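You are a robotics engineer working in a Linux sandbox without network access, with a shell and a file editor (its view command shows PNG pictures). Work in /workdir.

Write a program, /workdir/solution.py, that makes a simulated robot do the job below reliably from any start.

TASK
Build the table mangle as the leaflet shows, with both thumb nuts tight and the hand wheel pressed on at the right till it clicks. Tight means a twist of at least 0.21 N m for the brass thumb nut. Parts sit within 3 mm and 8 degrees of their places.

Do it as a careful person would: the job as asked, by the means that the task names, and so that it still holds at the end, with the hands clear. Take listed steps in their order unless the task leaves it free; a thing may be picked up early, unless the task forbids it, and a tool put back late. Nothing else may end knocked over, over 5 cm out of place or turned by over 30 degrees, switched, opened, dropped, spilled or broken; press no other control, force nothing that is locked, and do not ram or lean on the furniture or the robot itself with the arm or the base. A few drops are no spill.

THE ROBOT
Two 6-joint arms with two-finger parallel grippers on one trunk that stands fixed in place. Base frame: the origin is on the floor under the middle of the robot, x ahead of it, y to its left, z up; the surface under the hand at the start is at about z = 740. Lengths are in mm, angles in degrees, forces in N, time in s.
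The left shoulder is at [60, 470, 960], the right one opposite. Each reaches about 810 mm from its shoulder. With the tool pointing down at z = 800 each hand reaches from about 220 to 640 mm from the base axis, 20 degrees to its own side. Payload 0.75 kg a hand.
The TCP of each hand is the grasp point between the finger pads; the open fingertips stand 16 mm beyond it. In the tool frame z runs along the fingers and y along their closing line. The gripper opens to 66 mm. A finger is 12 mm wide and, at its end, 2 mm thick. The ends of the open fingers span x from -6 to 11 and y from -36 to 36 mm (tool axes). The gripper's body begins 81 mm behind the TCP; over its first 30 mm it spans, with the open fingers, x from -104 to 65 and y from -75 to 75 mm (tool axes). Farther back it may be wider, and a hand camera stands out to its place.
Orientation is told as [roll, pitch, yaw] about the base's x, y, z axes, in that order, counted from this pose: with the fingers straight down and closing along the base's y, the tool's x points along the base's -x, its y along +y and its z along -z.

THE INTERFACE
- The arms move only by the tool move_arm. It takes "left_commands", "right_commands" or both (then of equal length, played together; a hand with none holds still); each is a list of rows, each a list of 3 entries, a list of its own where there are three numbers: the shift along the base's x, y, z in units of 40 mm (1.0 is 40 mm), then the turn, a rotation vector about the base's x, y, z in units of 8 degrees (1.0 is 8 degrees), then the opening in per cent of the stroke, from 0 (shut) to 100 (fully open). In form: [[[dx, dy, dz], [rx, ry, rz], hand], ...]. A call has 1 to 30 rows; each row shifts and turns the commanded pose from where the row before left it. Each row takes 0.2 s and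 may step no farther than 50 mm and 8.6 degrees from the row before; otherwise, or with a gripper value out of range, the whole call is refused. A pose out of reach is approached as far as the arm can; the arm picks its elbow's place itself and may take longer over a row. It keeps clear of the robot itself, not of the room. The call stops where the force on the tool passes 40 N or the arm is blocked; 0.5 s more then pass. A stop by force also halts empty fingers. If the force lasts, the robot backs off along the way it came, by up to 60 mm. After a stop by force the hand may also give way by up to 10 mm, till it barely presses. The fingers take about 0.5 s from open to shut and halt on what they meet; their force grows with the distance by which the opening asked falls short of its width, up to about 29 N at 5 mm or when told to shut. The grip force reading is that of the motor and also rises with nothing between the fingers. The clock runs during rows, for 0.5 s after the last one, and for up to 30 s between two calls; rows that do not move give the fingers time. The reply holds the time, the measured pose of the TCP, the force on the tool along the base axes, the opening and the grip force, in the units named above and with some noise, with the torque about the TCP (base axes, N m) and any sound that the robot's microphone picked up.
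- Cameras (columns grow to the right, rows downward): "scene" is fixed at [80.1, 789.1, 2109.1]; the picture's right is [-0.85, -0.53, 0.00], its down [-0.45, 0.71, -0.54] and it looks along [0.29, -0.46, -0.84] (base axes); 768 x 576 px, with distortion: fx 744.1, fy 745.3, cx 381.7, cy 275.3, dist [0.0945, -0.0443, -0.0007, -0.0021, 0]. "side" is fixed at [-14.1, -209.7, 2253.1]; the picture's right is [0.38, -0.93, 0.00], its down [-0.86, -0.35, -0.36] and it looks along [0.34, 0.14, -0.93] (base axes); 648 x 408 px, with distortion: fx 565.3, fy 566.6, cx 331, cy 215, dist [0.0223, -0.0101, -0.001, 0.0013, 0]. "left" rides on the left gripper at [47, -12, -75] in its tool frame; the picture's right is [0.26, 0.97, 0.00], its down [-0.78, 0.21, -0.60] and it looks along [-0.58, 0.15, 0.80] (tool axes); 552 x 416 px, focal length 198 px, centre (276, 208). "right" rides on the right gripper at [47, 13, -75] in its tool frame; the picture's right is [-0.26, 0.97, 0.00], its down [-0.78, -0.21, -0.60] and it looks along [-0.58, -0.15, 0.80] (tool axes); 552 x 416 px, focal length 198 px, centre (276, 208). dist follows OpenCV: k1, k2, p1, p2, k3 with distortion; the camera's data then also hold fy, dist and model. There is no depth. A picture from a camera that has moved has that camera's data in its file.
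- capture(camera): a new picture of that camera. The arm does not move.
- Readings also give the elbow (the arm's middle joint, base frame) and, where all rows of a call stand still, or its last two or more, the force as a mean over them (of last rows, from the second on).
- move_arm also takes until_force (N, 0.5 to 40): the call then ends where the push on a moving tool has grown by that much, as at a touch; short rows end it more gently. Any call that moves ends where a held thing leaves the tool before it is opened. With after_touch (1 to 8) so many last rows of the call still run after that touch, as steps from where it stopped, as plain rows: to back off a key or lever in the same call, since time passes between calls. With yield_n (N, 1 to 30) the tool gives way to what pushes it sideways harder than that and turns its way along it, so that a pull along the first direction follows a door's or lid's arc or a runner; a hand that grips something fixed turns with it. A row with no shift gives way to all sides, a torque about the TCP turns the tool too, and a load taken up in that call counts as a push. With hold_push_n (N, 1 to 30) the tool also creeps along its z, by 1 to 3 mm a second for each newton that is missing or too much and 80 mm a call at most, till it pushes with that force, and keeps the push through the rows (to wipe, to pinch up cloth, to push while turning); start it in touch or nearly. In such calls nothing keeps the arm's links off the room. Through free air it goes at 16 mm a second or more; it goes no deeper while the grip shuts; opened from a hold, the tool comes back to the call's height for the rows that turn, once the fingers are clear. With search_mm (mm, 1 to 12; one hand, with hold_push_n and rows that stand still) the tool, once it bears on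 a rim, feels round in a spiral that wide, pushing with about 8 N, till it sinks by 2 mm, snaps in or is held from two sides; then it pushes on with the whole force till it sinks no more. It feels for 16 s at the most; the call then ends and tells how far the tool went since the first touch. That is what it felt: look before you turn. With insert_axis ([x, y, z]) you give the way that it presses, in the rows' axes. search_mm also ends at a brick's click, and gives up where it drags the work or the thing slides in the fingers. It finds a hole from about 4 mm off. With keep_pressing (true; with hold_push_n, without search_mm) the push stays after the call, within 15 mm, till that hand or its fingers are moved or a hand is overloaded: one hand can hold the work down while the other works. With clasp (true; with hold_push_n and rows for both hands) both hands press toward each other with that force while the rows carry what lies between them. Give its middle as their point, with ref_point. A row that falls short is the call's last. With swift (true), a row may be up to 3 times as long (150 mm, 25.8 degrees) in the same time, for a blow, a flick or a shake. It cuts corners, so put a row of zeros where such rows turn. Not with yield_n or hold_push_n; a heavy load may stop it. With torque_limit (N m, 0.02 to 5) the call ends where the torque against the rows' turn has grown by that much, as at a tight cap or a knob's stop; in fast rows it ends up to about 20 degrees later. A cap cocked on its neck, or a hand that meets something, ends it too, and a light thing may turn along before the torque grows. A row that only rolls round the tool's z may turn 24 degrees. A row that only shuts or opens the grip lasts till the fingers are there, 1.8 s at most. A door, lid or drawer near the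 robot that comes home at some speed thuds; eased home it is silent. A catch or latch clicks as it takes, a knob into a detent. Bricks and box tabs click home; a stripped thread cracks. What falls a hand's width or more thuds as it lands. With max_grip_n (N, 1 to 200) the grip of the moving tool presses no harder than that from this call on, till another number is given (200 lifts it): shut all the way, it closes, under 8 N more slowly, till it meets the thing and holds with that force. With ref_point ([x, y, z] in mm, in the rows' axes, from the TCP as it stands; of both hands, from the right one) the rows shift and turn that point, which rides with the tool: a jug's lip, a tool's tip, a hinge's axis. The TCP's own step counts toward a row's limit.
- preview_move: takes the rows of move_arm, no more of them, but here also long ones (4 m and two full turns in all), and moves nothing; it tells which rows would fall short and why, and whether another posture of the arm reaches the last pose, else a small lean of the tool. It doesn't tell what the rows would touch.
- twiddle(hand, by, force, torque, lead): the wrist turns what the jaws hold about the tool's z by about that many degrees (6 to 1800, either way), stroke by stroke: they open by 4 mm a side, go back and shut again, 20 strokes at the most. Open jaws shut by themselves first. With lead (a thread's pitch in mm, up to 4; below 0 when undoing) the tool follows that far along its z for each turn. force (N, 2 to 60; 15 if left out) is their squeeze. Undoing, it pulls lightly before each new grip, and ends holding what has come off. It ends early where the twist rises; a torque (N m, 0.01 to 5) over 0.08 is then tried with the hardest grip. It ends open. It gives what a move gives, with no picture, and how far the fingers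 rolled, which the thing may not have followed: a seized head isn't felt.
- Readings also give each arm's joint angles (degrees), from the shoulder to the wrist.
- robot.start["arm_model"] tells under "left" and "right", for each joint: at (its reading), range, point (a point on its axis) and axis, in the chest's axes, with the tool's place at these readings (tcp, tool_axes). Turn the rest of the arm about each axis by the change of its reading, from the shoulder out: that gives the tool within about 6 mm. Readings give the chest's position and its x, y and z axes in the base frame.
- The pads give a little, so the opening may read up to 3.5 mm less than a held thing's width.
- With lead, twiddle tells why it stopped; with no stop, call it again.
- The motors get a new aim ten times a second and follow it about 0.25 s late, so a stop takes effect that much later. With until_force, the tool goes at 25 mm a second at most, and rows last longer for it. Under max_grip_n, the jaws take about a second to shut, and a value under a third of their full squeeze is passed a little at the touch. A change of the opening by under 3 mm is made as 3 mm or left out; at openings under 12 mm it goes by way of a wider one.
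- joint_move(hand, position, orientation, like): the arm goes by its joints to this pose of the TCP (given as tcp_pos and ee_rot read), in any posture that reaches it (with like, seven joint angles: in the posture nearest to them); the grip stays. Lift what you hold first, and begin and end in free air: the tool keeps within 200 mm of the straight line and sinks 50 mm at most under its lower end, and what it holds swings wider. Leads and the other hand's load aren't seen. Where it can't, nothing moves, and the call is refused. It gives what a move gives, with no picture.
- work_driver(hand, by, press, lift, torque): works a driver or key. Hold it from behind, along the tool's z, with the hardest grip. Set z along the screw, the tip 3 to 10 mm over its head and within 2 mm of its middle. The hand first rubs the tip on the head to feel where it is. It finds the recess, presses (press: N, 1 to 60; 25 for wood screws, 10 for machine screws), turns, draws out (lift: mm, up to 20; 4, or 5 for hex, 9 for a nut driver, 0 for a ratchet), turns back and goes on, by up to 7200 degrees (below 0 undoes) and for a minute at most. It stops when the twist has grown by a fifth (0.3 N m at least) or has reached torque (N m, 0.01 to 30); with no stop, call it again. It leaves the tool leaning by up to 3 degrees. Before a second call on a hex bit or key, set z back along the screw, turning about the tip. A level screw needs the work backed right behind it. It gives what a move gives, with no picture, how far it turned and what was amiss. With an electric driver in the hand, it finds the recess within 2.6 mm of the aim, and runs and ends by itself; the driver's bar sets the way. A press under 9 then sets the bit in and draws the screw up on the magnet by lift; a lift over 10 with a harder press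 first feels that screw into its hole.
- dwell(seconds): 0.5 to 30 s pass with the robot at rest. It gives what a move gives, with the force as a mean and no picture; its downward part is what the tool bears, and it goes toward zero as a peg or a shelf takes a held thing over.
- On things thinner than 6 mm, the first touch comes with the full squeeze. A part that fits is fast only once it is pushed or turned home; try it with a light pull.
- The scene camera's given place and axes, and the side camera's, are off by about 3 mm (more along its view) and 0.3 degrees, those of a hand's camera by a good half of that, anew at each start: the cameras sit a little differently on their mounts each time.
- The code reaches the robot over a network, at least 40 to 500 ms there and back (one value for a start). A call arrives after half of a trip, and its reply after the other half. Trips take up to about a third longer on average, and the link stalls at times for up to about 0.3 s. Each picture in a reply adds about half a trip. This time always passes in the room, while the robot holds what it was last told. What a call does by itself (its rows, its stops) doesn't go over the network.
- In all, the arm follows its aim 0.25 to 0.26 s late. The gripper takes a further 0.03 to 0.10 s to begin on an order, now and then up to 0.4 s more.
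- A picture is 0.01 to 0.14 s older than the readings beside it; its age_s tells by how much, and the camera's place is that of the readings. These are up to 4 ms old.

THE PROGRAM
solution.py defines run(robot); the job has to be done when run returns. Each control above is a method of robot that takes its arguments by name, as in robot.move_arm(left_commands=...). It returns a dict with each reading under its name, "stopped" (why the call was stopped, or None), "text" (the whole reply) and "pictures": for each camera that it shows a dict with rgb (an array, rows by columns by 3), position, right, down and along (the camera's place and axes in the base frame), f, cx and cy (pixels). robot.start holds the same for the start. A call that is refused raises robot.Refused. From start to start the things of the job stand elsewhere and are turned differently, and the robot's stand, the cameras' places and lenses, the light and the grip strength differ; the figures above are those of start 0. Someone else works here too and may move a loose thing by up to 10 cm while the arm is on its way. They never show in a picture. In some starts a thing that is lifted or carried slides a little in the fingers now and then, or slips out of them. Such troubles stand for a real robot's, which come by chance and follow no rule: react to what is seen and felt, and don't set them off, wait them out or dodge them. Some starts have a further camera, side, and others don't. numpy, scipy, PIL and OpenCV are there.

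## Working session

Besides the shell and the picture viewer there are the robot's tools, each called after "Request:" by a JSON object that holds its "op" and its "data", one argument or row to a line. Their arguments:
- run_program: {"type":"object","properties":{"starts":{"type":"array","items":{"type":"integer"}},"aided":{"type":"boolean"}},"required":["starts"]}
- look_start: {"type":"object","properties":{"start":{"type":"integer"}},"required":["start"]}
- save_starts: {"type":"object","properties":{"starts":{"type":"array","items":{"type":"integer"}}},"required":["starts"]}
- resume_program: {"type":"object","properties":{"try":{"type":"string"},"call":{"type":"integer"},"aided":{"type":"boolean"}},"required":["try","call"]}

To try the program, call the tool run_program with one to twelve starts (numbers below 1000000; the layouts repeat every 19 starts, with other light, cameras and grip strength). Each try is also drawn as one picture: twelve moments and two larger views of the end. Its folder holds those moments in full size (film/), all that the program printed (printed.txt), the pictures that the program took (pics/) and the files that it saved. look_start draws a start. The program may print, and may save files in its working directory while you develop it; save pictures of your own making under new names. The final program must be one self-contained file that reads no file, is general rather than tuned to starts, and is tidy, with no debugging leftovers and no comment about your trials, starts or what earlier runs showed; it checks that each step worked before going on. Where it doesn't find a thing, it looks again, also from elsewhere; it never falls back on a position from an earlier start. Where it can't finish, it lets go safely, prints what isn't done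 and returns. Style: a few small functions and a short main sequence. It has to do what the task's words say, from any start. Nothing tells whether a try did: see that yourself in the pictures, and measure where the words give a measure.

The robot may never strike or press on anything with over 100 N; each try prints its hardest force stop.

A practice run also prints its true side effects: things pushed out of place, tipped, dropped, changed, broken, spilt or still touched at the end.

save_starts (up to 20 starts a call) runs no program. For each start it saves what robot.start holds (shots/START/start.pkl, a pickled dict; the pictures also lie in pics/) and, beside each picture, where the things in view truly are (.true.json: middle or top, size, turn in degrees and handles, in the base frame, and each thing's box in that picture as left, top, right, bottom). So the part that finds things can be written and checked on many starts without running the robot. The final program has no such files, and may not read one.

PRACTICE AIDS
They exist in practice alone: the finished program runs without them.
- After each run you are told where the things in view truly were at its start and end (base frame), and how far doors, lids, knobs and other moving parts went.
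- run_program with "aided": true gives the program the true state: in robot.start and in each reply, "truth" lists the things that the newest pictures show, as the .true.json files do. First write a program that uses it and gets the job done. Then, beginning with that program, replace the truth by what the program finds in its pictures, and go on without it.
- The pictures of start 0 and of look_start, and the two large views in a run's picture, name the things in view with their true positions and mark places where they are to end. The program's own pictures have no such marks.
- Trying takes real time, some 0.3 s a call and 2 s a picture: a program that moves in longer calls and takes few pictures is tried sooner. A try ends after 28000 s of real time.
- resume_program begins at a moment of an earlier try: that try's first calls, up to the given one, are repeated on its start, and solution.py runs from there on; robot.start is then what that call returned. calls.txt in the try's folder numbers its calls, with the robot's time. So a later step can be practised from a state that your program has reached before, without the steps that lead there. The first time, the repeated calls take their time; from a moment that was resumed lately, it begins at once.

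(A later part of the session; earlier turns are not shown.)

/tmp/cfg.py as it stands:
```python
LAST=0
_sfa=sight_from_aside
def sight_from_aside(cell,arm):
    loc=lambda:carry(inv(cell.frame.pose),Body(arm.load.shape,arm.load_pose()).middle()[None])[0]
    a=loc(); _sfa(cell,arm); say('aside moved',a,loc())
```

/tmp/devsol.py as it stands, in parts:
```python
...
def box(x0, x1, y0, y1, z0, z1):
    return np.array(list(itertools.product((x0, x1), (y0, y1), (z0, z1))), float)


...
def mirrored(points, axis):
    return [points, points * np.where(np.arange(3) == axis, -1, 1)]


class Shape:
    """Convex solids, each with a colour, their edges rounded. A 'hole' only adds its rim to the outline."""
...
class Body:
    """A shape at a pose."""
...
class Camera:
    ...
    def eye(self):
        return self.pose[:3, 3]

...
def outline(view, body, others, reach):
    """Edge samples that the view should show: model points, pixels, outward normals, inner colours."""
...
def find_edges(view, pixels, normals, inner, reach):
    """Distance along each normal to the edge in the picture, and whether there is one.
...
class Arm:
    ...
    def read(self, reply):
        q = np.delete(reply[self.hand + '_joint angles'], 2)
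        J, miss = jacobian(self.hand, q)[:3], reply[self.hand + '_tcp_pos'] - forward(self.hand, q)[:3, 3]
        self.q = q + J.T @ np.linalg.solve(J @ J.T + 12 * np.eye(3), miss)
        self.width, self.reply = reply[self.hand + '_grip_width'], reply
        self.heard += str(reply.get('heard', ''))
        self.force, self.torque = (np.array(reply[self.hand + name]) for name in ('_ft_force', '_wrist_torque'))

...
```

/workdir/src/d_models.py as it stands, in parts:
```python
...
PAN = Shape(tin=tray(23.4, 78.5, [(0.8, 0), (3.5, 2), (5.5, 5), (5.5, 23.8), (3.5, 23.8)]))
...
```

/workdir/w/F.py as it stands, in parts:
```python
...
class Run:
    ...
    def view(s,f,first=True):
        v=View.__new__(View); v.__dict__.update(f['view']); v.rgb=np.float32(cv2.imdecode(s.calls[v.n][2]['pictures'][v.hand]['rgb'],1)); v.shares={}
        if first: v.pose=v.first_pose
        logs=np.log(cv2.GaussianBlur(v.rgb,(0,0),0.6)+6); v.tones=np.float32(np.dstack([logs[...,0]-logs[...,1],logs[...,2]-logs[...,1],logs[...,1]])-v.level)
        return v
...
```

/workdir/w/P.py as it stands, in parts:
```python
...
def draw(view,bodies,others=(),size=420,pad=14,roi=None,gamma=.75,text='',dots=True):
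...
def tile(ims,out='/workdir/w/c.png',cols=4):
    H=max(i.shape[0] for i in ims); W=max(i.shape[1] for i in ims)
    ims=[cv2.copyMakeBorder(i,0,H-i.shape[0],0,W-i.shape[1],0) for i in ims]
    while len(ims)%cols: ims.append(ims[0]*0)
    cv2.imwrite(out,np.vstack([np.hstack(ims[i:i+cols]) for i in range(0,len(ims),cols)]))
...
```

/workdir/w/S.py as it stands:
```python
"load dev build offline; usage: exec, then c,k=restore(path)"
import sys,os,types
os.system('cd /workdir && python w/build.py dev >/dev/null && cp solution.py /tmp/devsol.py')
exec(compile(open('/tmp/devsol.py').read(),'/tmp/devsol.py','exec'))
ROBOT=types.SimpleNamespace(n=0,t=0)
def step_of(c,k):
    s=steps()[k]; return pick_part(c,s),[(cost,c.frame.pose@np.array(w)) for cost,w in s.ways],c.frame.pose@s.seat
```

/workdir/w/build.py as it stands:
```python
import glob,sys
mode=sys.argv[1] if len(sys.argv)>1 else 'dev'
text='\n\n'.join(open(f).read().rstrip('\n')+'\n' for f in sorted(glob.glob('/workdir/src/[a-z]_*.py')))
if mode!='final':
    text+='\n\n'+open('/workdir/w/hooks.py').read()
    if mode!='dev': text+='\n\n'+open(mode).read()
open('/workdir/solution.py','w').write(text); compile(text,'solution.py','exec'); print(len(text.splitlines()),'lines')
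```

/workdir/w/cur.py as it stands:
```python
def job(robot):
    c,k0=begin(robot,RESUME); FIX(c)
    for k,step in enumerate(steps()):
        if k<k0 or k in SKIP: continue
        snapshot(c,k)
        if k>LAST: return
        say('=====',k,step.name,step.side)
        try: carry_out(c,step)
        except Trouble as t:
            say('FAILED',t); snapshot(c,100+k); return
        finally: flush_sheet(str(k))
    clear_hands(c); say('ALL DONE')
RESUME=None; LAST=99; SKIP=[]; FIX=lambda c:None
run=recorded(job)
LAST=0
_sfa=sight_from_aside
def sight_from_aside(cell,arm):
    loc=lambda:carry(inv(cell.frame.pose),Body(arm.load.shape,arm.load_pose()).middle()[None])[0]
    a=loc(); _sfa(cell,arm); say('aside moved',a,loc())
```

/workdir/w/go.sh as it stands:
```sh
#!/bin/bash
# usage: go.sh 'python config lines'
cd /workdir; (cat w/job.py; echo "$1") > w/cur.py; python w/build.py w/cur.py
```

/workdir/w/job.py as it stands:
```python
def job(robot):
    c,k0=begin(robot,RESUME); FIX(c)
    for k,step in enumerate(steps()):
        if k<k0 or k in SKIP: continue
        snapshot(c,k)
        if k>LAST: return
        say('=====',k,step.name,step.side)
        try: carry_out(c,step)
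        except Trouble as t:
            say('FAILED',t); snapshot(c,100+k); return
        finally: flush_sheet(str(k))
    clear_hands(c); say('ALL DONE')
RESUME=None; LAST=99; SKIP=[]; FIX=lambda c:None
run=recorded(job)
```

```bash
cd /workdir; sed -i '1d' /tmp/cfg.py; w/go.sh "$(cat /tmp/cfg.py)"; cp /tmp/cfg.py w/cfg_aside.py; df -h /workdir | tail -1; du -sh runs
```

```text
2254 lines
/dev/vda        252G  4.2G   78G   6% /
2.4G	runs
```

Request:
{"op": "run_program", "data": {
  "starts": [108,109,110,111]
}}

```text
start 108: the program ran to its end; ended at 1818 s after 1177 calls; force stops 0; side effects: none; picture: runs/060_start108/film.png
truly, at the start (base frame, mm): drip pan middle [427.0, -207.0, 752.0], turned -94.0 degrees; wooden bearing middle [431.0, 210.0, 753.0], turned -112.0 degrees; pressure block middle [465.0, 139.0, 754.0], turned -107.0 degrees; rubber buffer middle [444.0, -33.0, 752.0], turned -121.0 degrees; wooden bearing middle [372.0, 196.0, 753.0], turned -86.0 degrees; pressure block middle [429.0, 46.0, 754.0], turned -92.0 degrees; rubber buffer middle [495.0, -97.0, 752.0], turned -121.0 degrees; grey roller middle [679.0, 392.0, 768.0], turned -168.0 degrees; cream roller middle [593.0, 388.0, 768.0], turned 12.0 degrees; top bar middle [493.0, 388.0, 753.0], turned -91.0 degrees; feed board middle [405.0, 443.0, 746.0], turned -83.0 degrees; brass thumb nut middle [503.0, -179.0, 748.0], turned -63.0 degrees; brass thumb nut middle [600.0, -296.0, 748.0], turned -99.0 degrees; hand wheel middle [623.0, -152.0, 757.0], turned -56.0 degrees
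truly, at the end (base frame, mm): drip pan middle [589.0, 101.0, 764.0], turned -90.0 degrees; wooden bearing middle [590.0, 195.0, 803.0], turned -90.0 degrees; pressure block middle [590.0, 195.0, 876.0], turned -90.0 degrees; rubber buffer middle [591.0, 196.0, 893.0], turned -86.0 degrees; wooden bearing middle [590.0, 5.0, 803.0], turned -90.0 degrees; pressure block middle [590.0, 5.0, 876.0], turned -90.0 degrees; rubber buffer middle [590.0, 5.0, 893.0], turned 176.0 degrees; grey roller middle [591.0, 87.0, 810.0], turned 0.0 degrees; cream roller middle [589.0, 100.0, 850.0], turned 0.0 degrees; top bar middle [591.0, 99.0, 920.0], turned -90.0 degrees; feed board middle [539.0, 99.0, 814.0], turned 90.0 degrees; brass thumb nut middle [570.0, 195.0, 924.0], turned -47.0 degrees; brass thumb nut middle [609.0, 5.0, 924.0], turned -118.0 degrees; hand wheel middle [591.0, -39.0, 810.0], turned -180.0 degrees

start 109: the program ran to its end; ended at 2238 s after 1154 calls; force stops 0; side effects: none; picture: runs/060_start109/film.png
truly, at the start (base frame, mm): drip pan middle [435.0, -274.0, 752.0], turned -82.0 degrees; wooden bearing middle [378.0, 265.0, 753.0], turned -115.0 degrees; pressure block middle [375.0, 80.0, 754.0], turned -64.0 degrees; rubber buffer middle [377.0, 29.0, 752.0], turned -62.0 degrees; wooden bearing middle [450.0, 195.0, 753.0], turned -61.0 degrees; pressure block middle [434.0, 85.0, 754.0], turned -81.0 degrees; rubber buffer middle [578.0, -101.0, 752.0], turned -56.0 degrees; grey roller middle [759.0, 393.0, 768.0], turned 170.0 degrees; cream roller middle [678.0, 422.0, 768.0], turned -10.0 degrees; top bar middle [535.0, 453.0, 753.0], turned -74.0 degrees; feed board middle [406.0, 472.0, 746.0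], turned -86.0 degrees; brass thumb nut middle [516.0, -100.0, 748.0], turned -112.0 degrees; brass thumb nut middle [512.0, -204.0, 748.0], turned -85.0 degrees; hand wheel middle [618.0, -285.0, 757.0], turned -85.0 degrees
truly, at the end (base frame, mm): drip pan middle [589.0, 100.0, 764.0], turned -89.0 degrees; wooden bearing middle [590.0, 195.0, 803.0], turned -90.0 degrees; pressure block middle [590.0, 5.0, 876.0], turned -90.0 degrees; rubber buffer middle [589.0, 194.0, 893.0], turned -69.0 degrees; wooden bearing middle [590.0, 5.0, 803.0], turned -90.0 degrees; pressure block middle [590.0, 195.0, 876.0], turned -90.0 degrees; rubber buffer middle [589.0, 5.0, 894.0], turned -65.0 degrees; grey roller middle [590.0, 87.0, 810.0], turned 0.0 degrees; cream roller middle [590.0, 100.0, 850.0], turned 0.0 degrees; top bar middle [591.0, 99.0, 920.0], turned -90.0 degrees; feed board middle [538.0, 99.0, 814.0], turned 90.0 degrees; brass thumb nut middle [570.0, 195.0, 924.0], turned -173.0 degrees; brass thumb nut middle [609.0, 5.0, 924.0], turned -124.0 degrees; hand wheel middle [591.0, -39.0, 810.0], turned -180.0 degrees

start 110: the program ran to its end; ended at 2542 s after 1517 calls; force stops 0; side effects: none; picture: runs/060_start110/film.png
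truly, at the start (base frame, mm): drip pan middle [441.0, -281.0, 752.0], turned -91.0 degrees; wooden bearing middle [436.0, 258.0, 753.0], turned -52.0 degrees; pressure block middle [427.0, 69.0, 754.0], turned -103.0 degrees; rubber buffer middle [459.0, -102.0, 752.0], turned -95.0 degrees; wooden bearing middle [525.0, 191.0, 753.0], turned -79.0 degrees; pressure block middle [521.0, 107.0, 754.0], turned -63.0 degrees; rubber buffer middle [412.0, -63.0, 752.0], turned -97.0 degrees; grey roller middle [740.0, 360.0, 768.0], turned 150.0 degrees; cream roller middle [673.0, 414.0, 768.0], turned -30.0 degrees; top bar middle [535.0, 432.0, 753.0], turned -94.0 degrees; feed board middle [425.0, 422.0, 746.0], turned -86.0 degrees; brass thumb nut middle [574.0, -213.0, 748.0], turned -80.0 degrees; brass thumb nut middle [509.0, -148.0, 748.0], turned -73.0 degrees; hand wheel middle [700.0, -268.0, 757.0], turned -126.0 degrees
truly, at the end (base frame, mm): drip pan middle [639.0, 101.0, 764.0], turned -90.0 degrees; wooden bearing middle [640.0, 196.0, 803.0], turned -90.0 degrees; pressure block middle [640.0, 5.0, 876.0], turned -90.0 degrees; rubber buffer middle [640.0, 6.0, 894.0], turned -149.0 degrees; wooden bearing middle [640.0, 5.0, 803.0], turned -90.0 degrees; pressure block middle [640.0, 195.0, 876.0], turned 90.0 degrees; rubber buffer middle [641.0, 194.0, 893.0], turned -21.0 degrees; grey roller middle [640.0, 87.0, 810.0], turned 0.0 degrees; cream roller middle [641.0, 99.0, 850.0], turned 0.0 degrees; top bar middle [640.0, 101.0, 920.0], turned -90.0 degrees; feed board middle [587.0, 99.0, 814.0], turned -90.0 degrees; brass thumb nut middle [659.0, 5.0, 924.0], turned -128.0 degrees; brass thumb nut middle [620.0, 195.0, 924.0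], turned -88.0 degrees; hand wheel middle [641.0, -39.0, 810.0], turned -180.0 degrees

start 111: the program ran to its end; ended at 1864 s after 1221 calls; force stops 0; side effects: none; picture: runs/060_start111/film.png
truly, at the start (base frame, mm): drip pan middle [397.0, -221.0, 752.0], turned -72.0 degrees; wooden bearing middle [545.0, 310.0, 753.0], turned -90.0 degrees; pressure block middle [470.0, 29.0, 754.0], turned -123.0 degrees; rubber buffer middle [358.0, -19.0, 752.0], turned -86.0 degrees; wooden bearing middle [474.0, 110.0, 753.0], turned -98.0 degrees; pressure block middle [409.0, 48.0, 754.0], turned -90.0 degrees; rubber buffer middle [560.0, -69.0, 752.0], turned -59.0 degrees; grey roller middle [756.0, 435.0, 768.0], turned -163.0 degrees; cream roller middle [671.0, 424.0, 768.0], turned 17.0 degrees; top bar middle [469.0, 373.0, 753.0], turned -90.0 degrees; feed board middle [395.0, 442.0, 746.0], turned -88.0 degrees; brass thumb nut middle [491.0, -143.0, 748.0], turned -62.0 degrees; brass thumb nut middle [598.0, -301.0, 748.0], turned -94.0 degrees; hand wheel middle [604.0, -207.0, 757.0], turned -113.0 degrees
truly, at the end (base frame, mm): drip pan middle [594.0, 102.0, 767.0], turned 90.0 degrees; wooden bearing middle [590.0, 196.0, 803.0], turned -90.0 degrees; pressure block middle [590.0, 5.0, 876.0], turned 90.0 degrees; rubber buffer middle [589.0, 196.0, 893.0], turned 7.0 degrees; wooden bearing middle [590.0, 5.0, 803.0], turned -90.0 degrees; pressure block middle [590.0, 195.0, 876.0], turned -90.0 degrees; rubber buffer middle [589.0, 6.0, 893.0], turned -67.0 degrees; grey roller middle [590.0, 87.0, 810.0], turned 0.0 degrees; cream roller middle [591.0, 101.0, 850.0], turned 0.0 degrees; top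 bar middle [591.0, 100.0, 920.0], turned -90.0 degrees; feed board middle [539.0, 99.0, 814.0], turned 90.0 degrees; brass thumb nut middle [570.0, 195.0, 924.0], turned -27.0 degrees; brass thumb nut middle [609.0, 5.0, 924.0], turned -58.0 degrees; hand wheel middle [591.0, -39.0, 810.0], turned -180.0 degrees
```

```bash
cd /workdir; python w/sum.py 060 | grep -v '^ *$' | sed -E 's/@[0-9]+//g' | cut -c1-620 | uniq; awk '/===== 0/,/===== 1 /' runs/060_start111/printed.txt | cut -c1-170 | sed -n '/put:/,$p'
```

```text
060_start108 L13 | 0 T L T lt15v s47 | 1 T lt54v s65 | 2 T lt48^ s41 | 3 T lt61v s47 | 4 T lt40^* s72 | 5 T lt54v s42 | 6 T lt24^ s52 | 7 T rt54v* 
   !the buffer has shifted in the fingers
   rt52v T rt60v s48 | 8 T lt30^ s68 | 9 T lt48v s55 | 10 T 
   !the thumb nut was not where it had been
   T rt54v s58 s61 tw=0.29 | 11 T L T lt30^ s52 s53 tw=0.34 | 12 T P rt90^* s80 | 13 T rt75^ <1166 snap> s49 push=24.0 ALL DONE 
   !cpu 261 calls 1175
060_start109 L14 | 0 T L T lt14v s61 | 1 T lt54v s54 | 2 T lt48v s69 | 3 T lt24^ S T lt64^ s67 | 4 S T lt38^ s75 | 5 T L T lt54v s67 | 6 T lt30^ s64 | 7 T rt54v s63 | 8 T lt30^ s62 | 9 T lt48v s66 | 10 T rt54v s69 s45 tw=0.43 | 11 T lt54v s62 s59 tw=0.47 | 12 T P rt84v s64 | 13 T rt75v <1142 snap> s54 push=30.0 ALL DONE 
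   !cpu 205 calls 1152
060_start110 L15 | 0 T P lt17^ s48 | 1 T L T lt72^ s57 | 2 T lt48^ s57 | 3 T lt24^ S T lt64v s69 | 4 S T lt39^ s69 | 5 T L T lt72^ s70 | 6 T 
   !the pressure block was not where it had been
   T <584 stopped in row 4 (right hand): the held thing left the tool> 
   !the right arm was stopped in row 4 (right hand): the held thing left the tool; the commanded pose is now the m
   !the pressure block slipped out of the fingers
   T L T L T lt30^ s65 | 7 T rt54v <734 thud stopped (right hand): the held thing left the tool> 
   !the right arm was stopped (right hand): the held thing left the tool; the commanded pose is now the measured o
   !the buffer slipped out of the fingers
   T rt72^ s75 | 8 T lt31^ s63 | 9 T 
   !the top bar was not where it had been
   T lt55v s51 | 10 T L T lt54v* s58 s69 tw=0.34 | 11 T L T lt30^ s63 s54 tw=0.31 | 12 T P rt85^ s84 | 13 T rt64v <1501 snap> s58 push=33.0 ALL DONE 
   !cpu 546 calls 1511
060_start111 L16 | 0 T L T lt14v s34 | 1 T lt54v s66 | 2 T lt48v s65 | 3 S T lt61v s52 | 4 S T lt40^ s68 | 5 T <436 stopped in row 4 (left hand): the held thing left the tool> 
   !the left arm was stopped in row 4 (left hand): the held thing left the tool; the commanded pose is now the mea
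   !the pressure block slipped out of the fingers
   T L T lt54v s67 | 6 T lt30^ s62 | 7 T rt54v* s54 | 8 T lt30^ s72 | 9 T lt48v s54 | 10 T rt54v* s64 s58 tw=0.35 | 11 T L T lt30^ s58 s54 tw=0.31 | 12 T P rt89^ s80 | 13 T rt75v <1208 snap> s61 push=28.5 ALL DONE 
   !cpu 244 calls 1218
[133 201s] put:l c2.4 w1 t14 az-56v L11 z16
[139 209s] held drip pan left 0.33 33 [ 0.1  0.  -0.1  0.1  0.2 -0.4] sd [0.1 0.1 0.1 0.2 0.2 0.1]
[139 209s] frame  left 0.72 29 [ 0.2  0.2 -0.2  0.   0.1  0.1] sd [0.7 0.7 0.7 0.2 0.2 0.2]
[147 221s] frame  right 0.69 385 [ 0.9  0.6 -0.4  0.1  0.2  0.1] sd [0.5 0.5 0.6 0.1 0.1 0.1]
[147 221s] aside drip pan right 0.55 188 [-0.9 -0.  -0.3  0.2 -0.1 -0.3] sd [0.8 0.4 0.8 0.4 0.5 0.5]
[153 231s] aside moved [-102.4    0.9   54.7] [-103.3    0.9   54.3]
[160 242s] held drip pan left 0.44 44 [-2.6 -0.1  0.8  0.5  0.   0.6] sd [0.2 0.1 0.4 0.3 0.2 0.2]
[160 242s] frame  left 0.50 26 [-0.2 -0.4  0.2  0.1 -0.1 -0. ] sd [0.4 0.5 0.4 0.2 0.2 0.1]
[164 246s] approach [-1.4 -0.7 -0.6  0.1  0.3 -0.2] [0. 0. 0.]
[168 249s] approach [-0.6 -0.6  0.2  0.1  0.  -0.2] [1.  0.5 0.4]
[169 250s] slide 9.6 9.7 [-1.1 -1.2  9.6  0.1  0.1 -0.2] [-1.4 -0.8 -0.7]
[170 251s] slide 7.0 7.7 [-0.9 -1.   7.  -0.1 -0.1 -0.3] [ 2.9 -3.2 -0.5]
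[171 252s] slide 5.0 5.7 [-2.  -1.   5.   0.1  0.2 -0.2] [-2.2 -0.4 -0.3]
[172 252s] slide 5.0 3.7 [ 1.4 -1.5  5.  -0.  -0.5 -0.1] [ 1.9 -2.3 -0.1]
[173 253s] slide 3.4 1.7 [ 0.9 -1.4  3.4 -0.4 -0.2  0.1] [ 1.8 -2.5  1.4]
[174 254s] slide 1.4 -0.3 [ 0.5 -1.1  1.4 -0.3 -0.3  0.2] [ 3.3 -3.6 10. ]
[175 255s] slide 1.5 -2.3 [ 0.3 -1.3  1.5 -0.3 -0.3  0.1] [-1.1  0.4  2.8]
[176 256s] slide 1.9 -4.3 [ 2.7 -2.3  1.9 -0.4 -0.5 -0.3] [-2.4 -1.1  3.9]
[177 256s] slide 1.9 -6.3 [ 3.5 -2.5  1.9 -0.6 -0.9 -0.2] [ 2.7 -3.2 11.3]
[179 257s] held drip pan left 0.40 41 [2.7 0.1 2.5 0.2 0.2 0.2] sd [0.2 0.2 0.4 0.3 0.3 0.2]
[179 257s] frame  left 0.48 21 [ 0.1 -0.2  0.  -0.  -0.1  0.1] sd [0.3 0.5 0.4 0.2 0.2 0.1]
[179 257s] misfit [4.  1.8]
[183 261s] frame  left 0.55 113 [ 0.1  0.1  0.  -0.  -0.  -0.1] sd [0.4 0.4 0.3 0.1 0.1 0.1]
[183 261s] seat drip pan left 0.34 116 [ 0.7  1.   0.9 -0.   0.7  0. ] sd [0.5 0.1 0.6 0.4 0.8 0.3]
[183 261s] == SNAP 1
[183 261s] ===== 1 bearing -1
```

View /workdir/runs/060_start111/sheet_0.jpg

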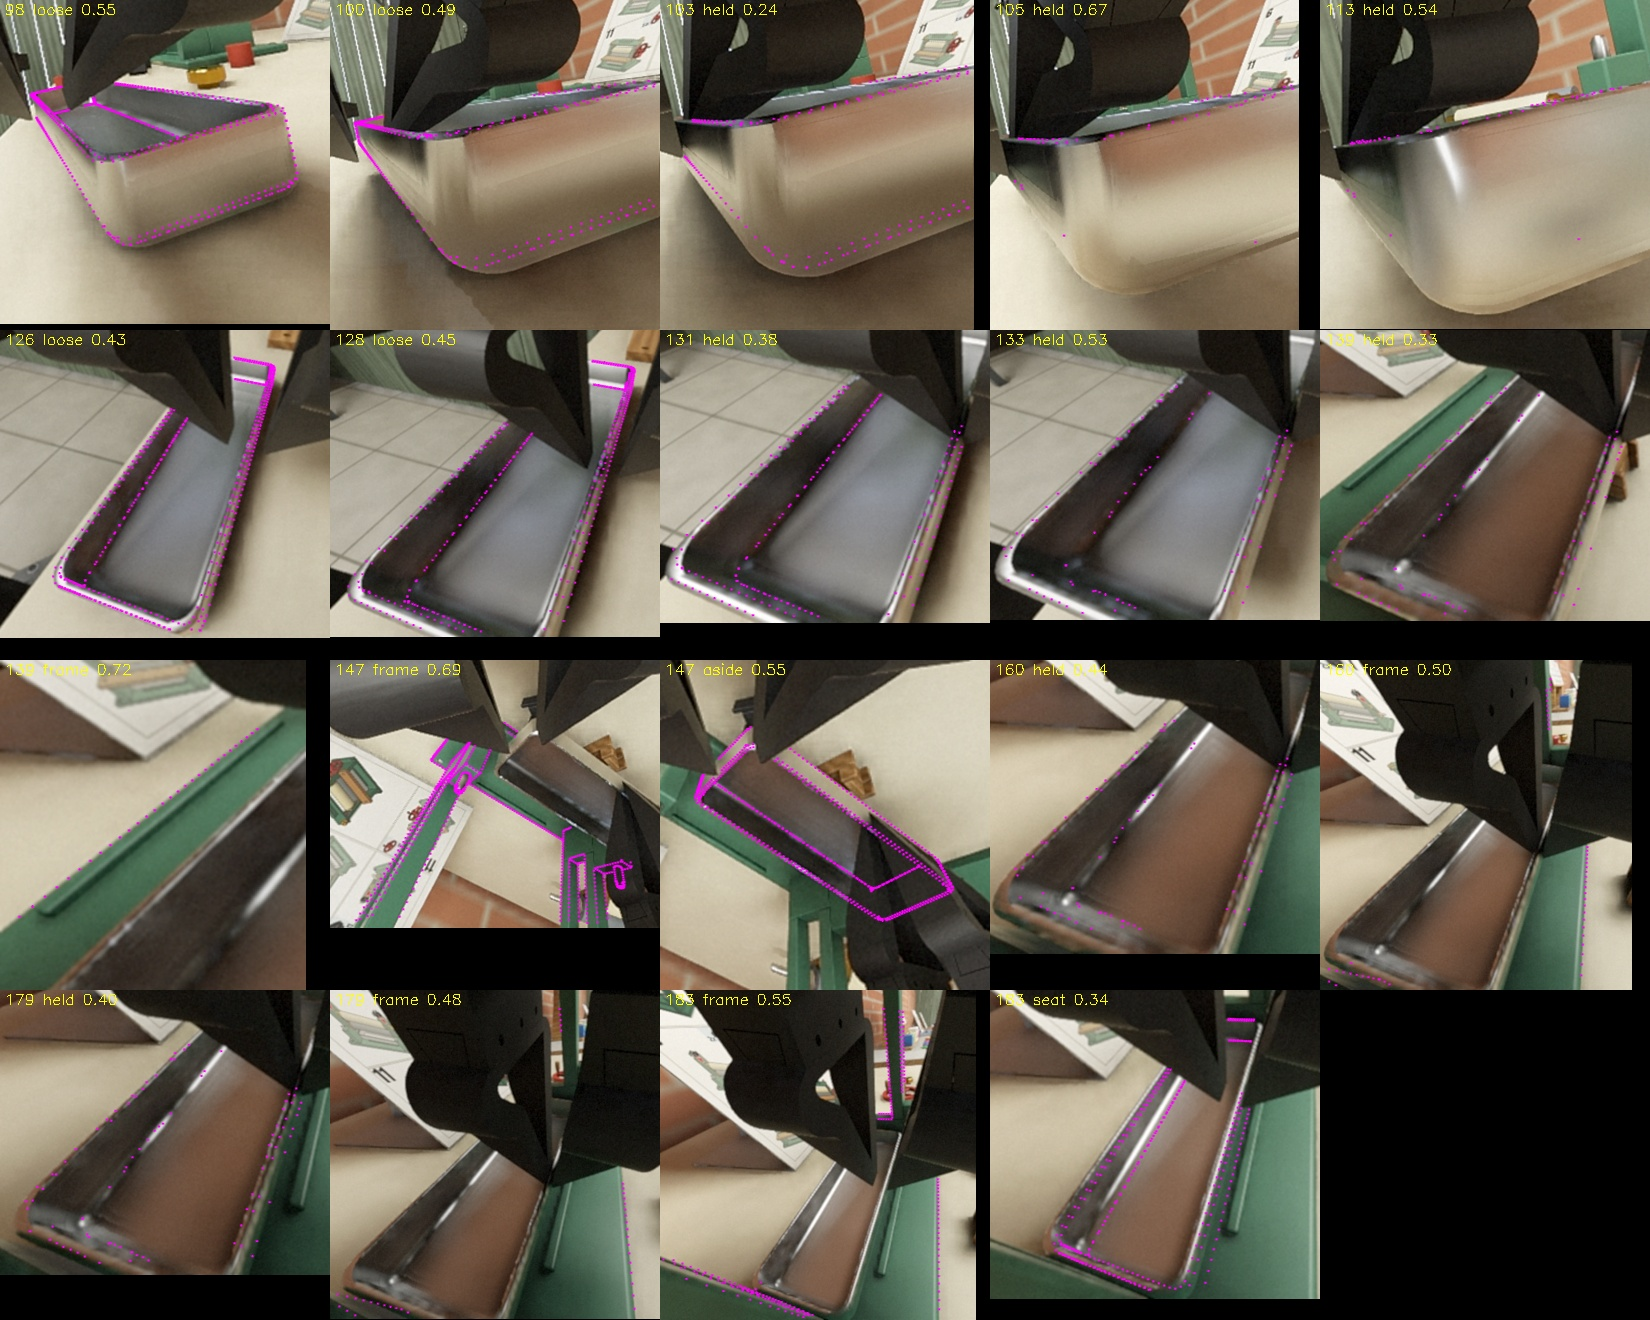

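```bash
cd /workdir; cat w/P.py | sed -n '/def draw/,$p'; cat > /tmp/t.py <<'EOF'
exec(open('/workdir/w/F.py').read())
V=[]
for run in ('060_start111','060_start108','060_start109','060_start110'):
    R=Run(run); n1=[f['n'] for f in R.fits if f['kind']=='seat'][0]
    for f in R.fits:
        if f['kind']=='frame' and f['n']<=n1:
            v=R.view(f,False); v.pose=inv(f['frame'])@v.pose; V.append((v,[Body(PAN,inv(f['frame'])@f['poses'][4])]))
print(len(V))
for s in (1,-1):
  res=[]
  for x0 in np.arange(29,32.6,0.5):
    for w in (2,3,4):
      for h in (2,3,4):
        b=Body(Shape(0.6,green=[box(*sorted([s*x0,s*(x0+w)]),-60,60,10.4,10.4+h)]),np.eye(4)); m=t=0
        for v,scr in V:
            _,px,nn,inner=outline(v,b,scr,2)
            if len(px): off,found=find_edges(v,px,nn,inner,2); m+=(found&(abs(off)<0.7)).sum(); t+=len(px)
        res.append((round(m/t,3),x0,w,h,t))
  print(s,sorted(res)[::-1][:6])
b=Body(Shape(0.6,green=mirrored(box(30.5,33.5,-60,60,10.4,13.4),X)),np.eye(4))
tile([draw(v,[b],scr,size=500,pad=25) for v,scr in V[:8]],'/tmp/a.jpg',4)
EOF
timeout 550 python -u /tmp/t.py
```

```text
def draw(view,bodies,others=(),size=420,pad=14,roi=None,gamma=.75,text='',dots=True):
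    U=[outline(view,b,[o for o in others if o is not b],0)[1] for b in bodies]; A=np.vstack(U)
    if roi is None and len(A)==0: roi=(0,0,552,416)
    if roi is None:
        c=(A.min(0)+A.max(0))/2; w=(A.max(0)-A.min(0)).max()/2+pad; roi=(*np.maximum(c-w,0).astype(int),*(c+w).astype(int))
    x0,y0,x1,y1=roi; im=(255*(np.float32(view.rgb[y0:y1,x0:x1,::-1])/255)**gamma).astype(np.uint8); s=size/max(im.shape[:2])
    im=cv2.resize(im,None,fx=s,fy=s,interpolation=cv2.INTER_CUBIC)
    for u in A if dots else []: cv2.circle(im,tuple(int(v) for v in np.round(((u-[x0,y0]+.5)*s-.5)*16)),int(min(18,6+3*s)),(255,0,255),-1,cv2.LINE_AA,4)
    im=cv2.rotate(im,cv2.ROTATE_180); cv2.putText(im,text,(4,14),0,.5,(0,255,255),1); return im
def tile(ims,out='/workdir/w/c.png',cols=4):
    H=max(i.shape[0] for i in ims); W=max(i.shape[1] for i in ims)
    ims=[cv2.copyMakeBorder(i,0,H-i.shape[0],0,W-i.shape[1],0) for i in ims]
    while len(ims)%cols: ims.append(ims[0]*0)
    cv2.imwrite(out,np.vstack([np.hstack(ims[i:i+cols]) for i in range(0,len(ims),cols)]))
def xyz(T): return np.r_[T[:3,3],Rotation.from_matrix(T[:3,:3]).as_euler('xyz',degrees=True)]
SH={'drip pan':PAN,'wooden bearing':BEARING,'pressure block':BLOCK,'rubber buffer':BUFFER,'grey roller':GREY_ROLLER,'cream roller':CREAM_ROLLER,'top bar':BAR,'feed board':BOARD,'brass thumb nut':NUT,'hand wheel':WHEEL}
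def true_body(t):
    "lying parts only"
    S=SH[t['name']]; yaw=t['yaw']+90
    if 'roller' in t['name']: yaw=(t['yaw']+90)%180-90
    return Body(S,shift(*t['centre'])@turn(Z,yaw)@shift(*-S.middle))
20
1 [(0.727, 32.5, 2, 3, 1397), (0.678, 32.0, 2, 4, 1394), (0.651, 32.0, 2, 3, 1396), (0.646, 31.5, 2, 4, 1394), (0.605, 32.0, 3, 2, 1347), (0.596, 31.0, 2, 4, 1394)]
-1 [(0.625, 31.0, 3, 2, 813), (0.624, 31.0, 3, 3, 820), (0.608, 31.0, 4, 4, 816), (0.568, 31.0, 3, 4, 813), (0.549, 30.0, 4, 2, 812), (0.513, 31.5, 4, 2, 816)]
```

View /tmp/a.jpg

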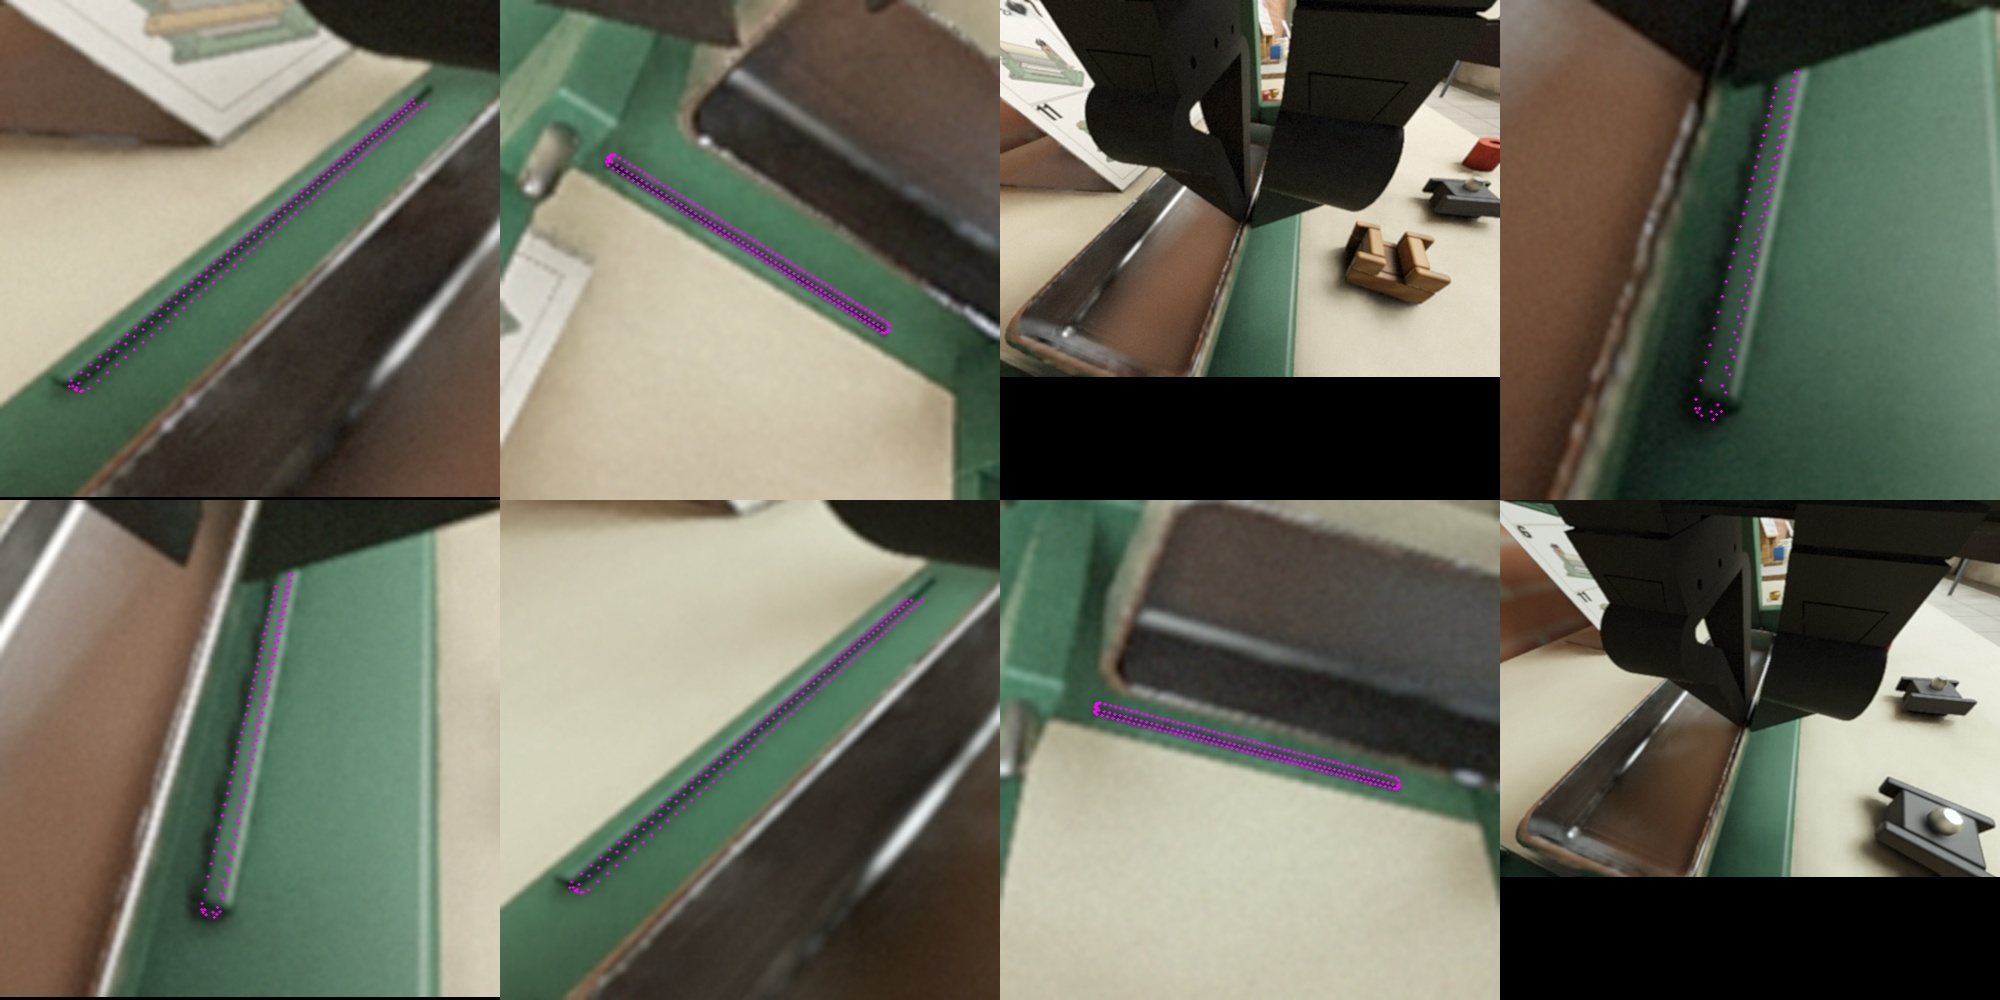

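```bash
cd /workdir; ls runs/060_start111 | tr '\n' ' '; echo; for d in runs/054_* runs/060_*; do echo $d $(awk '/===== 0/,/===== 1 /' $d/printed.txt | grep 'put:' | tail -1 | cut -d' ' -f3-); awk '/===== 0/,/===== 1 /' $d/printed.txt | grep -E 'slide|misfit|seat' | tail -6 | cut -d' ' -f3- | cut -c1-75; done
```

```text
calls.txt film film.png fits.pkl log_00.pkl log_01.pkl log_02.pkl log_03.pkl pics printed.txt sheet_0.jpg sheet_1.jpg sheet_10.jpg sheet_11.jpg sheet_12.jpg sheet_13.jpg sheet_2.jpg sheet_3.jpg sheet_4.jpg sheet_5.jpg sheet_6.jpg sheet_7.jpg sheet_8.jpg sheet_9.jpg snap_0.pkl snap_1.pkl snap_10.pkl snap_11.pkl snap_12.pkl snap_13.pkl snap_2.pkl snap_3.pkl snap_4.pkl snap_5.pkl snap_6.pkl snap_7.pkl snap_8.pkl snap_9.pkl solution.py 
runs/054_start76 put:l c2.8 w1 t17 az-21^ L15 z20
slide 2.4 3.0 [-0.7 -0.4  2.4  0.  -0.  -0.3] [ 6.2 -4.7  0.1]
slide 0.7 1.0 [ 0.3 -0.3  0.7 -0.1 -0.   0.2] [ 1.3 -0.3  0.4]
slide -0.2 -1.0 [ 0.3 -0.7 -0.2 -0.4  0.1  0.1] [ 4.9 -2.4  2.4]
misfit [1.4 1.6]
seat drip pan left 0.57 66 [ 0.4 -0.  -4.9 -0.3 -1.2  1. ] sd [0.4 1.5 0.8 
seat drip pan left 0.64 290 [-0.4 -0.3 -1.8  0.5  0.6 -0.1] sd [0.4 0.4 0.3
runs/054_start77
runs/054_start78 put:l c2.9 w1 t17 az-21^ L13 z20
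slide 1.7 1.5 [-0.2 -0.1  1.7  0.   0.  -0.1] [-0.1 -0.3  0.9]
slide 2.0 -0.5 [ 0.8 -0.8  2.  -0.2 -0.3 -0.1] [ 3.7 -4.   1.5]
slide 0.7 -2.5 [ 1.1 -1.3  0.7 -0.  -0.3 -0.4] [-2.1 -0.2  1.1]
slide -0.4 -4.5 [ 1.3 -1.5 -0.4 -0.1 -0.4 -0.4] [ 3.4 -3.5  1.8]
misfit [2.1 0.7]
seat drip pan left 0.64 89 [ 0.4 -0.  -3.4 -0.5 -0.6  0.4] sd [0.3 1.5 0.7 
runs/054_start79 put:l c2.8 w1 t17 az-21^ L15 z20
slide 2.8 1.4 [-0.4 -0.2  2.8  0.4 -0.3 -0.5] [ 2.1 -1.4  3.6]
slide 1.7 -0.6 [ 2.6 -1.3  1.7 -0.1 -0.4  0. ] [ 1.9 -3.   0.1]
slide 0.3 -2.6 [ 2.6 -1.4  0.3 -0.2 -0.6 -0.4] [ 3.6 -3.3  6.1]
misfit [3.3 0.3]
seat drip pan left 0.49 67 [-0.2 -0.  -3.6 -0.4 -1.4  0.9] sd [0.4 1.5 0.8 
seat drip pan left 0.58 288 [ 0.7  0.1 -1.5 -0.2 -0.7 -0. ] sd [0.6 0.3 0.4
runs/054_start80 put:l c2.8 w1 t17 az-21^ L14 z20
slide 7.3 7.3 [-0.6 -0.5  7.3 -0.   0.1 -0.2] [ 0.9  0.1 -0.2]
slide 6.4 5.3 [ 0.7 -1.7  6.4 -0.3 -0.4 -0.3] [ 4.3 -2.7  0.2]
slide 3.9 3.3 [ 0.1 -0.8  3.9 -0.2 -0.2 -0.2] [ 0.9 -2.   0. ]
slide 0.6 1.3 [-0.9  0.4  0.6  0.1  0.2 -0. ] [ 1.5 -1.4  0.6]
misfit [3.3 3.3]
seat drip pan left 0.53 64 [-0.7 -0.  -3.   0.2  1.   0.9] sd [0.6 1.5 1.1 
runs/054_start81 put:l c3.6 w1 t27 az-27^ L12 z24
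slide 7.1 7.1 [-0.2 -0.4  7.1 -0.1  0.2 -0. ] [ 2.  -2.1 -0.7]
slide 3.0 5.1 [-0.9  0.2  3.   0.   0.3 -0.1] [ 2.8 -1.7  0.9]
slide 2.6 3.0 [-0.7  0.3  2.6  0.1  0.1 -0.1] [ 1.5 -1.2 -0.4]
slide 0.5 1.0 [-0.8  0.3  0.5  0.   0.2 -0.1] [-0.4 -1.1 -0.1]
misfit [1.1 0.7]
seat drip pan left 0.78 117 [-0.3 -0.  -3.4 -0.2  0.7 -0.1] sd [0.3 1.5 0.5
runs/054_start83 put:l c0.6 w1 t23 az51^ L27 z0
slide 4.2 1.8 [-2.2  0.3 -4.2  0.4  0.5 -0.6] [ 3.3 -2.  -1.4]
slide 4.2 -0.2 [-3.1  0.  -4.2  0.6  0.6 -1. ] [ 2.7 -0.6 -4.6]
slide 10.1 8.2 [ 0.9  7.8 10.1  3.2 -0.3 -6.3] [-0.6  0.7  4.1]
slide 10.1 6.2 [ 1.6  7.8 10.1  3.2 -0.4 -6.2] [-0.4  0.8  4.9]
slide 4.0 1.8 [-3.1  0.2 -4.   0.7  0.5 -1.2] [ 3.4 -2.6 -5.6]
slide 4.0 -0.2 [-3.5  0.1 -4.   0.8  0.5 -1.3] [ 0.1 -0.7 -6.1]
runs/054_start84 put:l c2.4 w1 t15 az-55v L12 z16
slide 5.0 6.5 [-0.7 -0.5  5.   0.1  0.1 -0.2] [ 4.2 -3.6  0.6]
slide 2.9 4.5 [-0.8 -0.7  2.9 -0.  -0.  -0. ] [ 8.7 -7.2 -1.8]
slide 4.4 2.5 [-0.6 -1.2  4.4 -0.1  0.   0. ] [ 3.2 -2.6  0.8]
slide -0.0 0.5 [ 0.3 -0.5 -0.   0.  -0.3  0.1] [ 4.6 -3.1  1.5]
misfit [1.3 1.5]
seat drip pan left 0.55 192 [-1.1  0.9 -1.8  0.   0.8 -0. ] sd [0.3 0.1 0.5
runs/054_start85 put:l c3.3 w1 t31 az-39^ L8 z24
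slide 6.3 7.0 [ 0.  -0.7  6.3 -0.2  0.   0. ] [ 3.3 -3.7 -0.5]
slide 4.1 5.0 [-0.5 -0.1  4.1 -0.1  0.2  0.1] [ 4.3 -3.2 -0.9]
slide 1.9 3.0 [-0.9  0.7  1.9 -0.   0.2  0.1] [ 3.7 -1.8  1.3]
slide 0.0 1.0 [-0.1  0.3  0.  -0.   0.   0.1] [ 2.5 -0.9  0.1]
misfit [0.9 0.3]
seat drip pan left 0.77 123 [-0.2 -0.2 -2.8  0.   0.4  0.1] sd [0.5 0.7 0.7
runs/054_start86 put:l c2.8 w1 t18 az-21^ L13 z21
slide 2.9 6.7 [-1.6  0.2  2.9  0.1  0.1 -0.2] [ 2.8 -1.5  0.4]
slide 1.2 2.9 [-0.7 -0.1  1.2  0.2  0.3  0.1] [ 2.2 -0.1  0.5]
slide 1.3 0.9 [ 0.9 -0.7  1.3  0.  -0.1 -0.1] [ 6.4 -5.  -1.9]
slide -1.8 -1.1 [-0.7 -1.6 -1.8 -0.3  0.2 -0.1] [ 3.3 -3.3  1.6]
misfit [2.  2.2]
seat drip pan left 0.68 103 [-1.2 -0.  -2.3  0.   1.7  0.6] sd [0.3 1.5 0.6
runs/054_start87 put:l c2.9 w1 t17 az-20^ L15 z20
slide 2.7 3.7 [-0.6  0.4  2.7  0.   0.1  0.1] [ 4.8 -3.3  1.4]
slide 1.2 1.7 [ 0.3 -0.4  1.2 -0.1  0.   0.2] [ 0.  -0.7  0.5]
slide 0.8 -0.3 [ 0.5 -0.3  0.8 -0.1 -0.  -0. ] [ 6.  -4.   2.7]
slide -0.1 -2.3 [ 0.9  0.4 -0.1 -0.  -0.2  0. ] [ 5.1 -3.5  3. ]
misfit [1.3 0.3]
seat drip pan left 0.70 83 [-0.4 -0.  -3.1 -0.4  0.6  0.1] sd [0.8 1.5 1.4 
runs/054_start88
runs/060_start108 put:l c2.3 w1 t15 az-54v L11 z16
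slide 6.0 5.6 [ 0.1 -0.4  6.   0.   0.1 -0. ] [ 8.4 -3.6 -0.6]
slide 3.7 3.6 [-0.2  0.1  3.7  0.  -0.   0. ] [ 4.8 -2.9  1.4]
slide 0.9 1.6 [ 0.6 -0.5  0.9  0.1  0.1  0. ] [0.5 1.7 2. ]
slide -0.5 -0.4 [-0.2 -0.  -0.5  0.1  0.2  0. ] [ 9.3 -4.6 -0.1]
misfit [1.5 3. ]
seat drip pan left 0.47 188 [-0.7  0.1 -1.7 -1.2 -1.7  0.1] sd [0.3 0.1 0.5
runs/060_start109 put:l c2.3 w1 t14 az-56v L10 z16
slide 4.1 5.8 [-2.4 -0.1  4.1  0.1  0.4 -0.3] [ 2.7 -1.   0. ]
slide 4.9 3.8 [-0.4 -0.6  4.9 -0.1 -0.   0. ] [ 2.9 -1.1  0.3]
slide 2.8 1.8 [ 0.1 -0.5  2.8 -0.1 -0.1  0. ] [ 1.8 -0.8  0.2]
slide -0.3 -0.2 [-0.5 -0.4 -0.3  0.   0.   0. ] [ 0.6  0.1 -0.4]
misfit [0.7 0.5]
seat drip pan left 0.61 218 [-0.7  0.1  0.   0.2 -0.6  1. ] sd [0.2 0.1 0.4
runs/060_start110 put:l c3.3 w1 t17 az-20^ L3 z20
slide 9.0 9.3 [ 0.2 -0.3  9.   0.2  0.3  0.1] [ 0.1  0.  -0.3]
slide 3.3 7.3 [-0.7  1.1  3.3  0.4  0.3  0.1] [ 7.3 -6.2  0.7]
slide 3.4 3.3 [-0.5 -0.1  3.4  0.2  0.2 -0.1] [ 7.4 -6.2  0.4]
slide -0.4 1.3 [-0.6 -0.3 -0.4 -0.   0.1 -0.2] [ 9.4 -7.7 -0.1]
misfit [1.8 2.3]
seat drip pan left 0.48 93 [-0.5 -0.  -0.8 -1.   1.6 -0.8] sd [0.4 1.5 0.8 
runs/060_start111 put:l c2.4 w1 t14 az-56v L11 z16
slide 1.4 -0.3 [ 0.5 -1.1  1.4 -0.3 -0.3  0.2] [ 3.3 -3.6 10. ]
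slide 1.5 -2.3 [ 0.3 -1.3  1.5 -0.3 -0.3  0.1] [-1.1  0.4  2.8]
slide 1.9 -4.3 [ 2.7 -2.3  1.9 -0.4 -0.5 -0.3] [-2.4 -1.1  3.9]
slide 1.9 -6.3 [ 3.5 -2.5  1.9 -0.6 -0.9 -0.2] [ 2.7 -3.2 11.3]
misfit [4.  1.8]
seat drip pan left 0.34 116 [ 0.7  1.   0.9 -0.   0.7  0. ] sd [0.5 0.1 0.6
```

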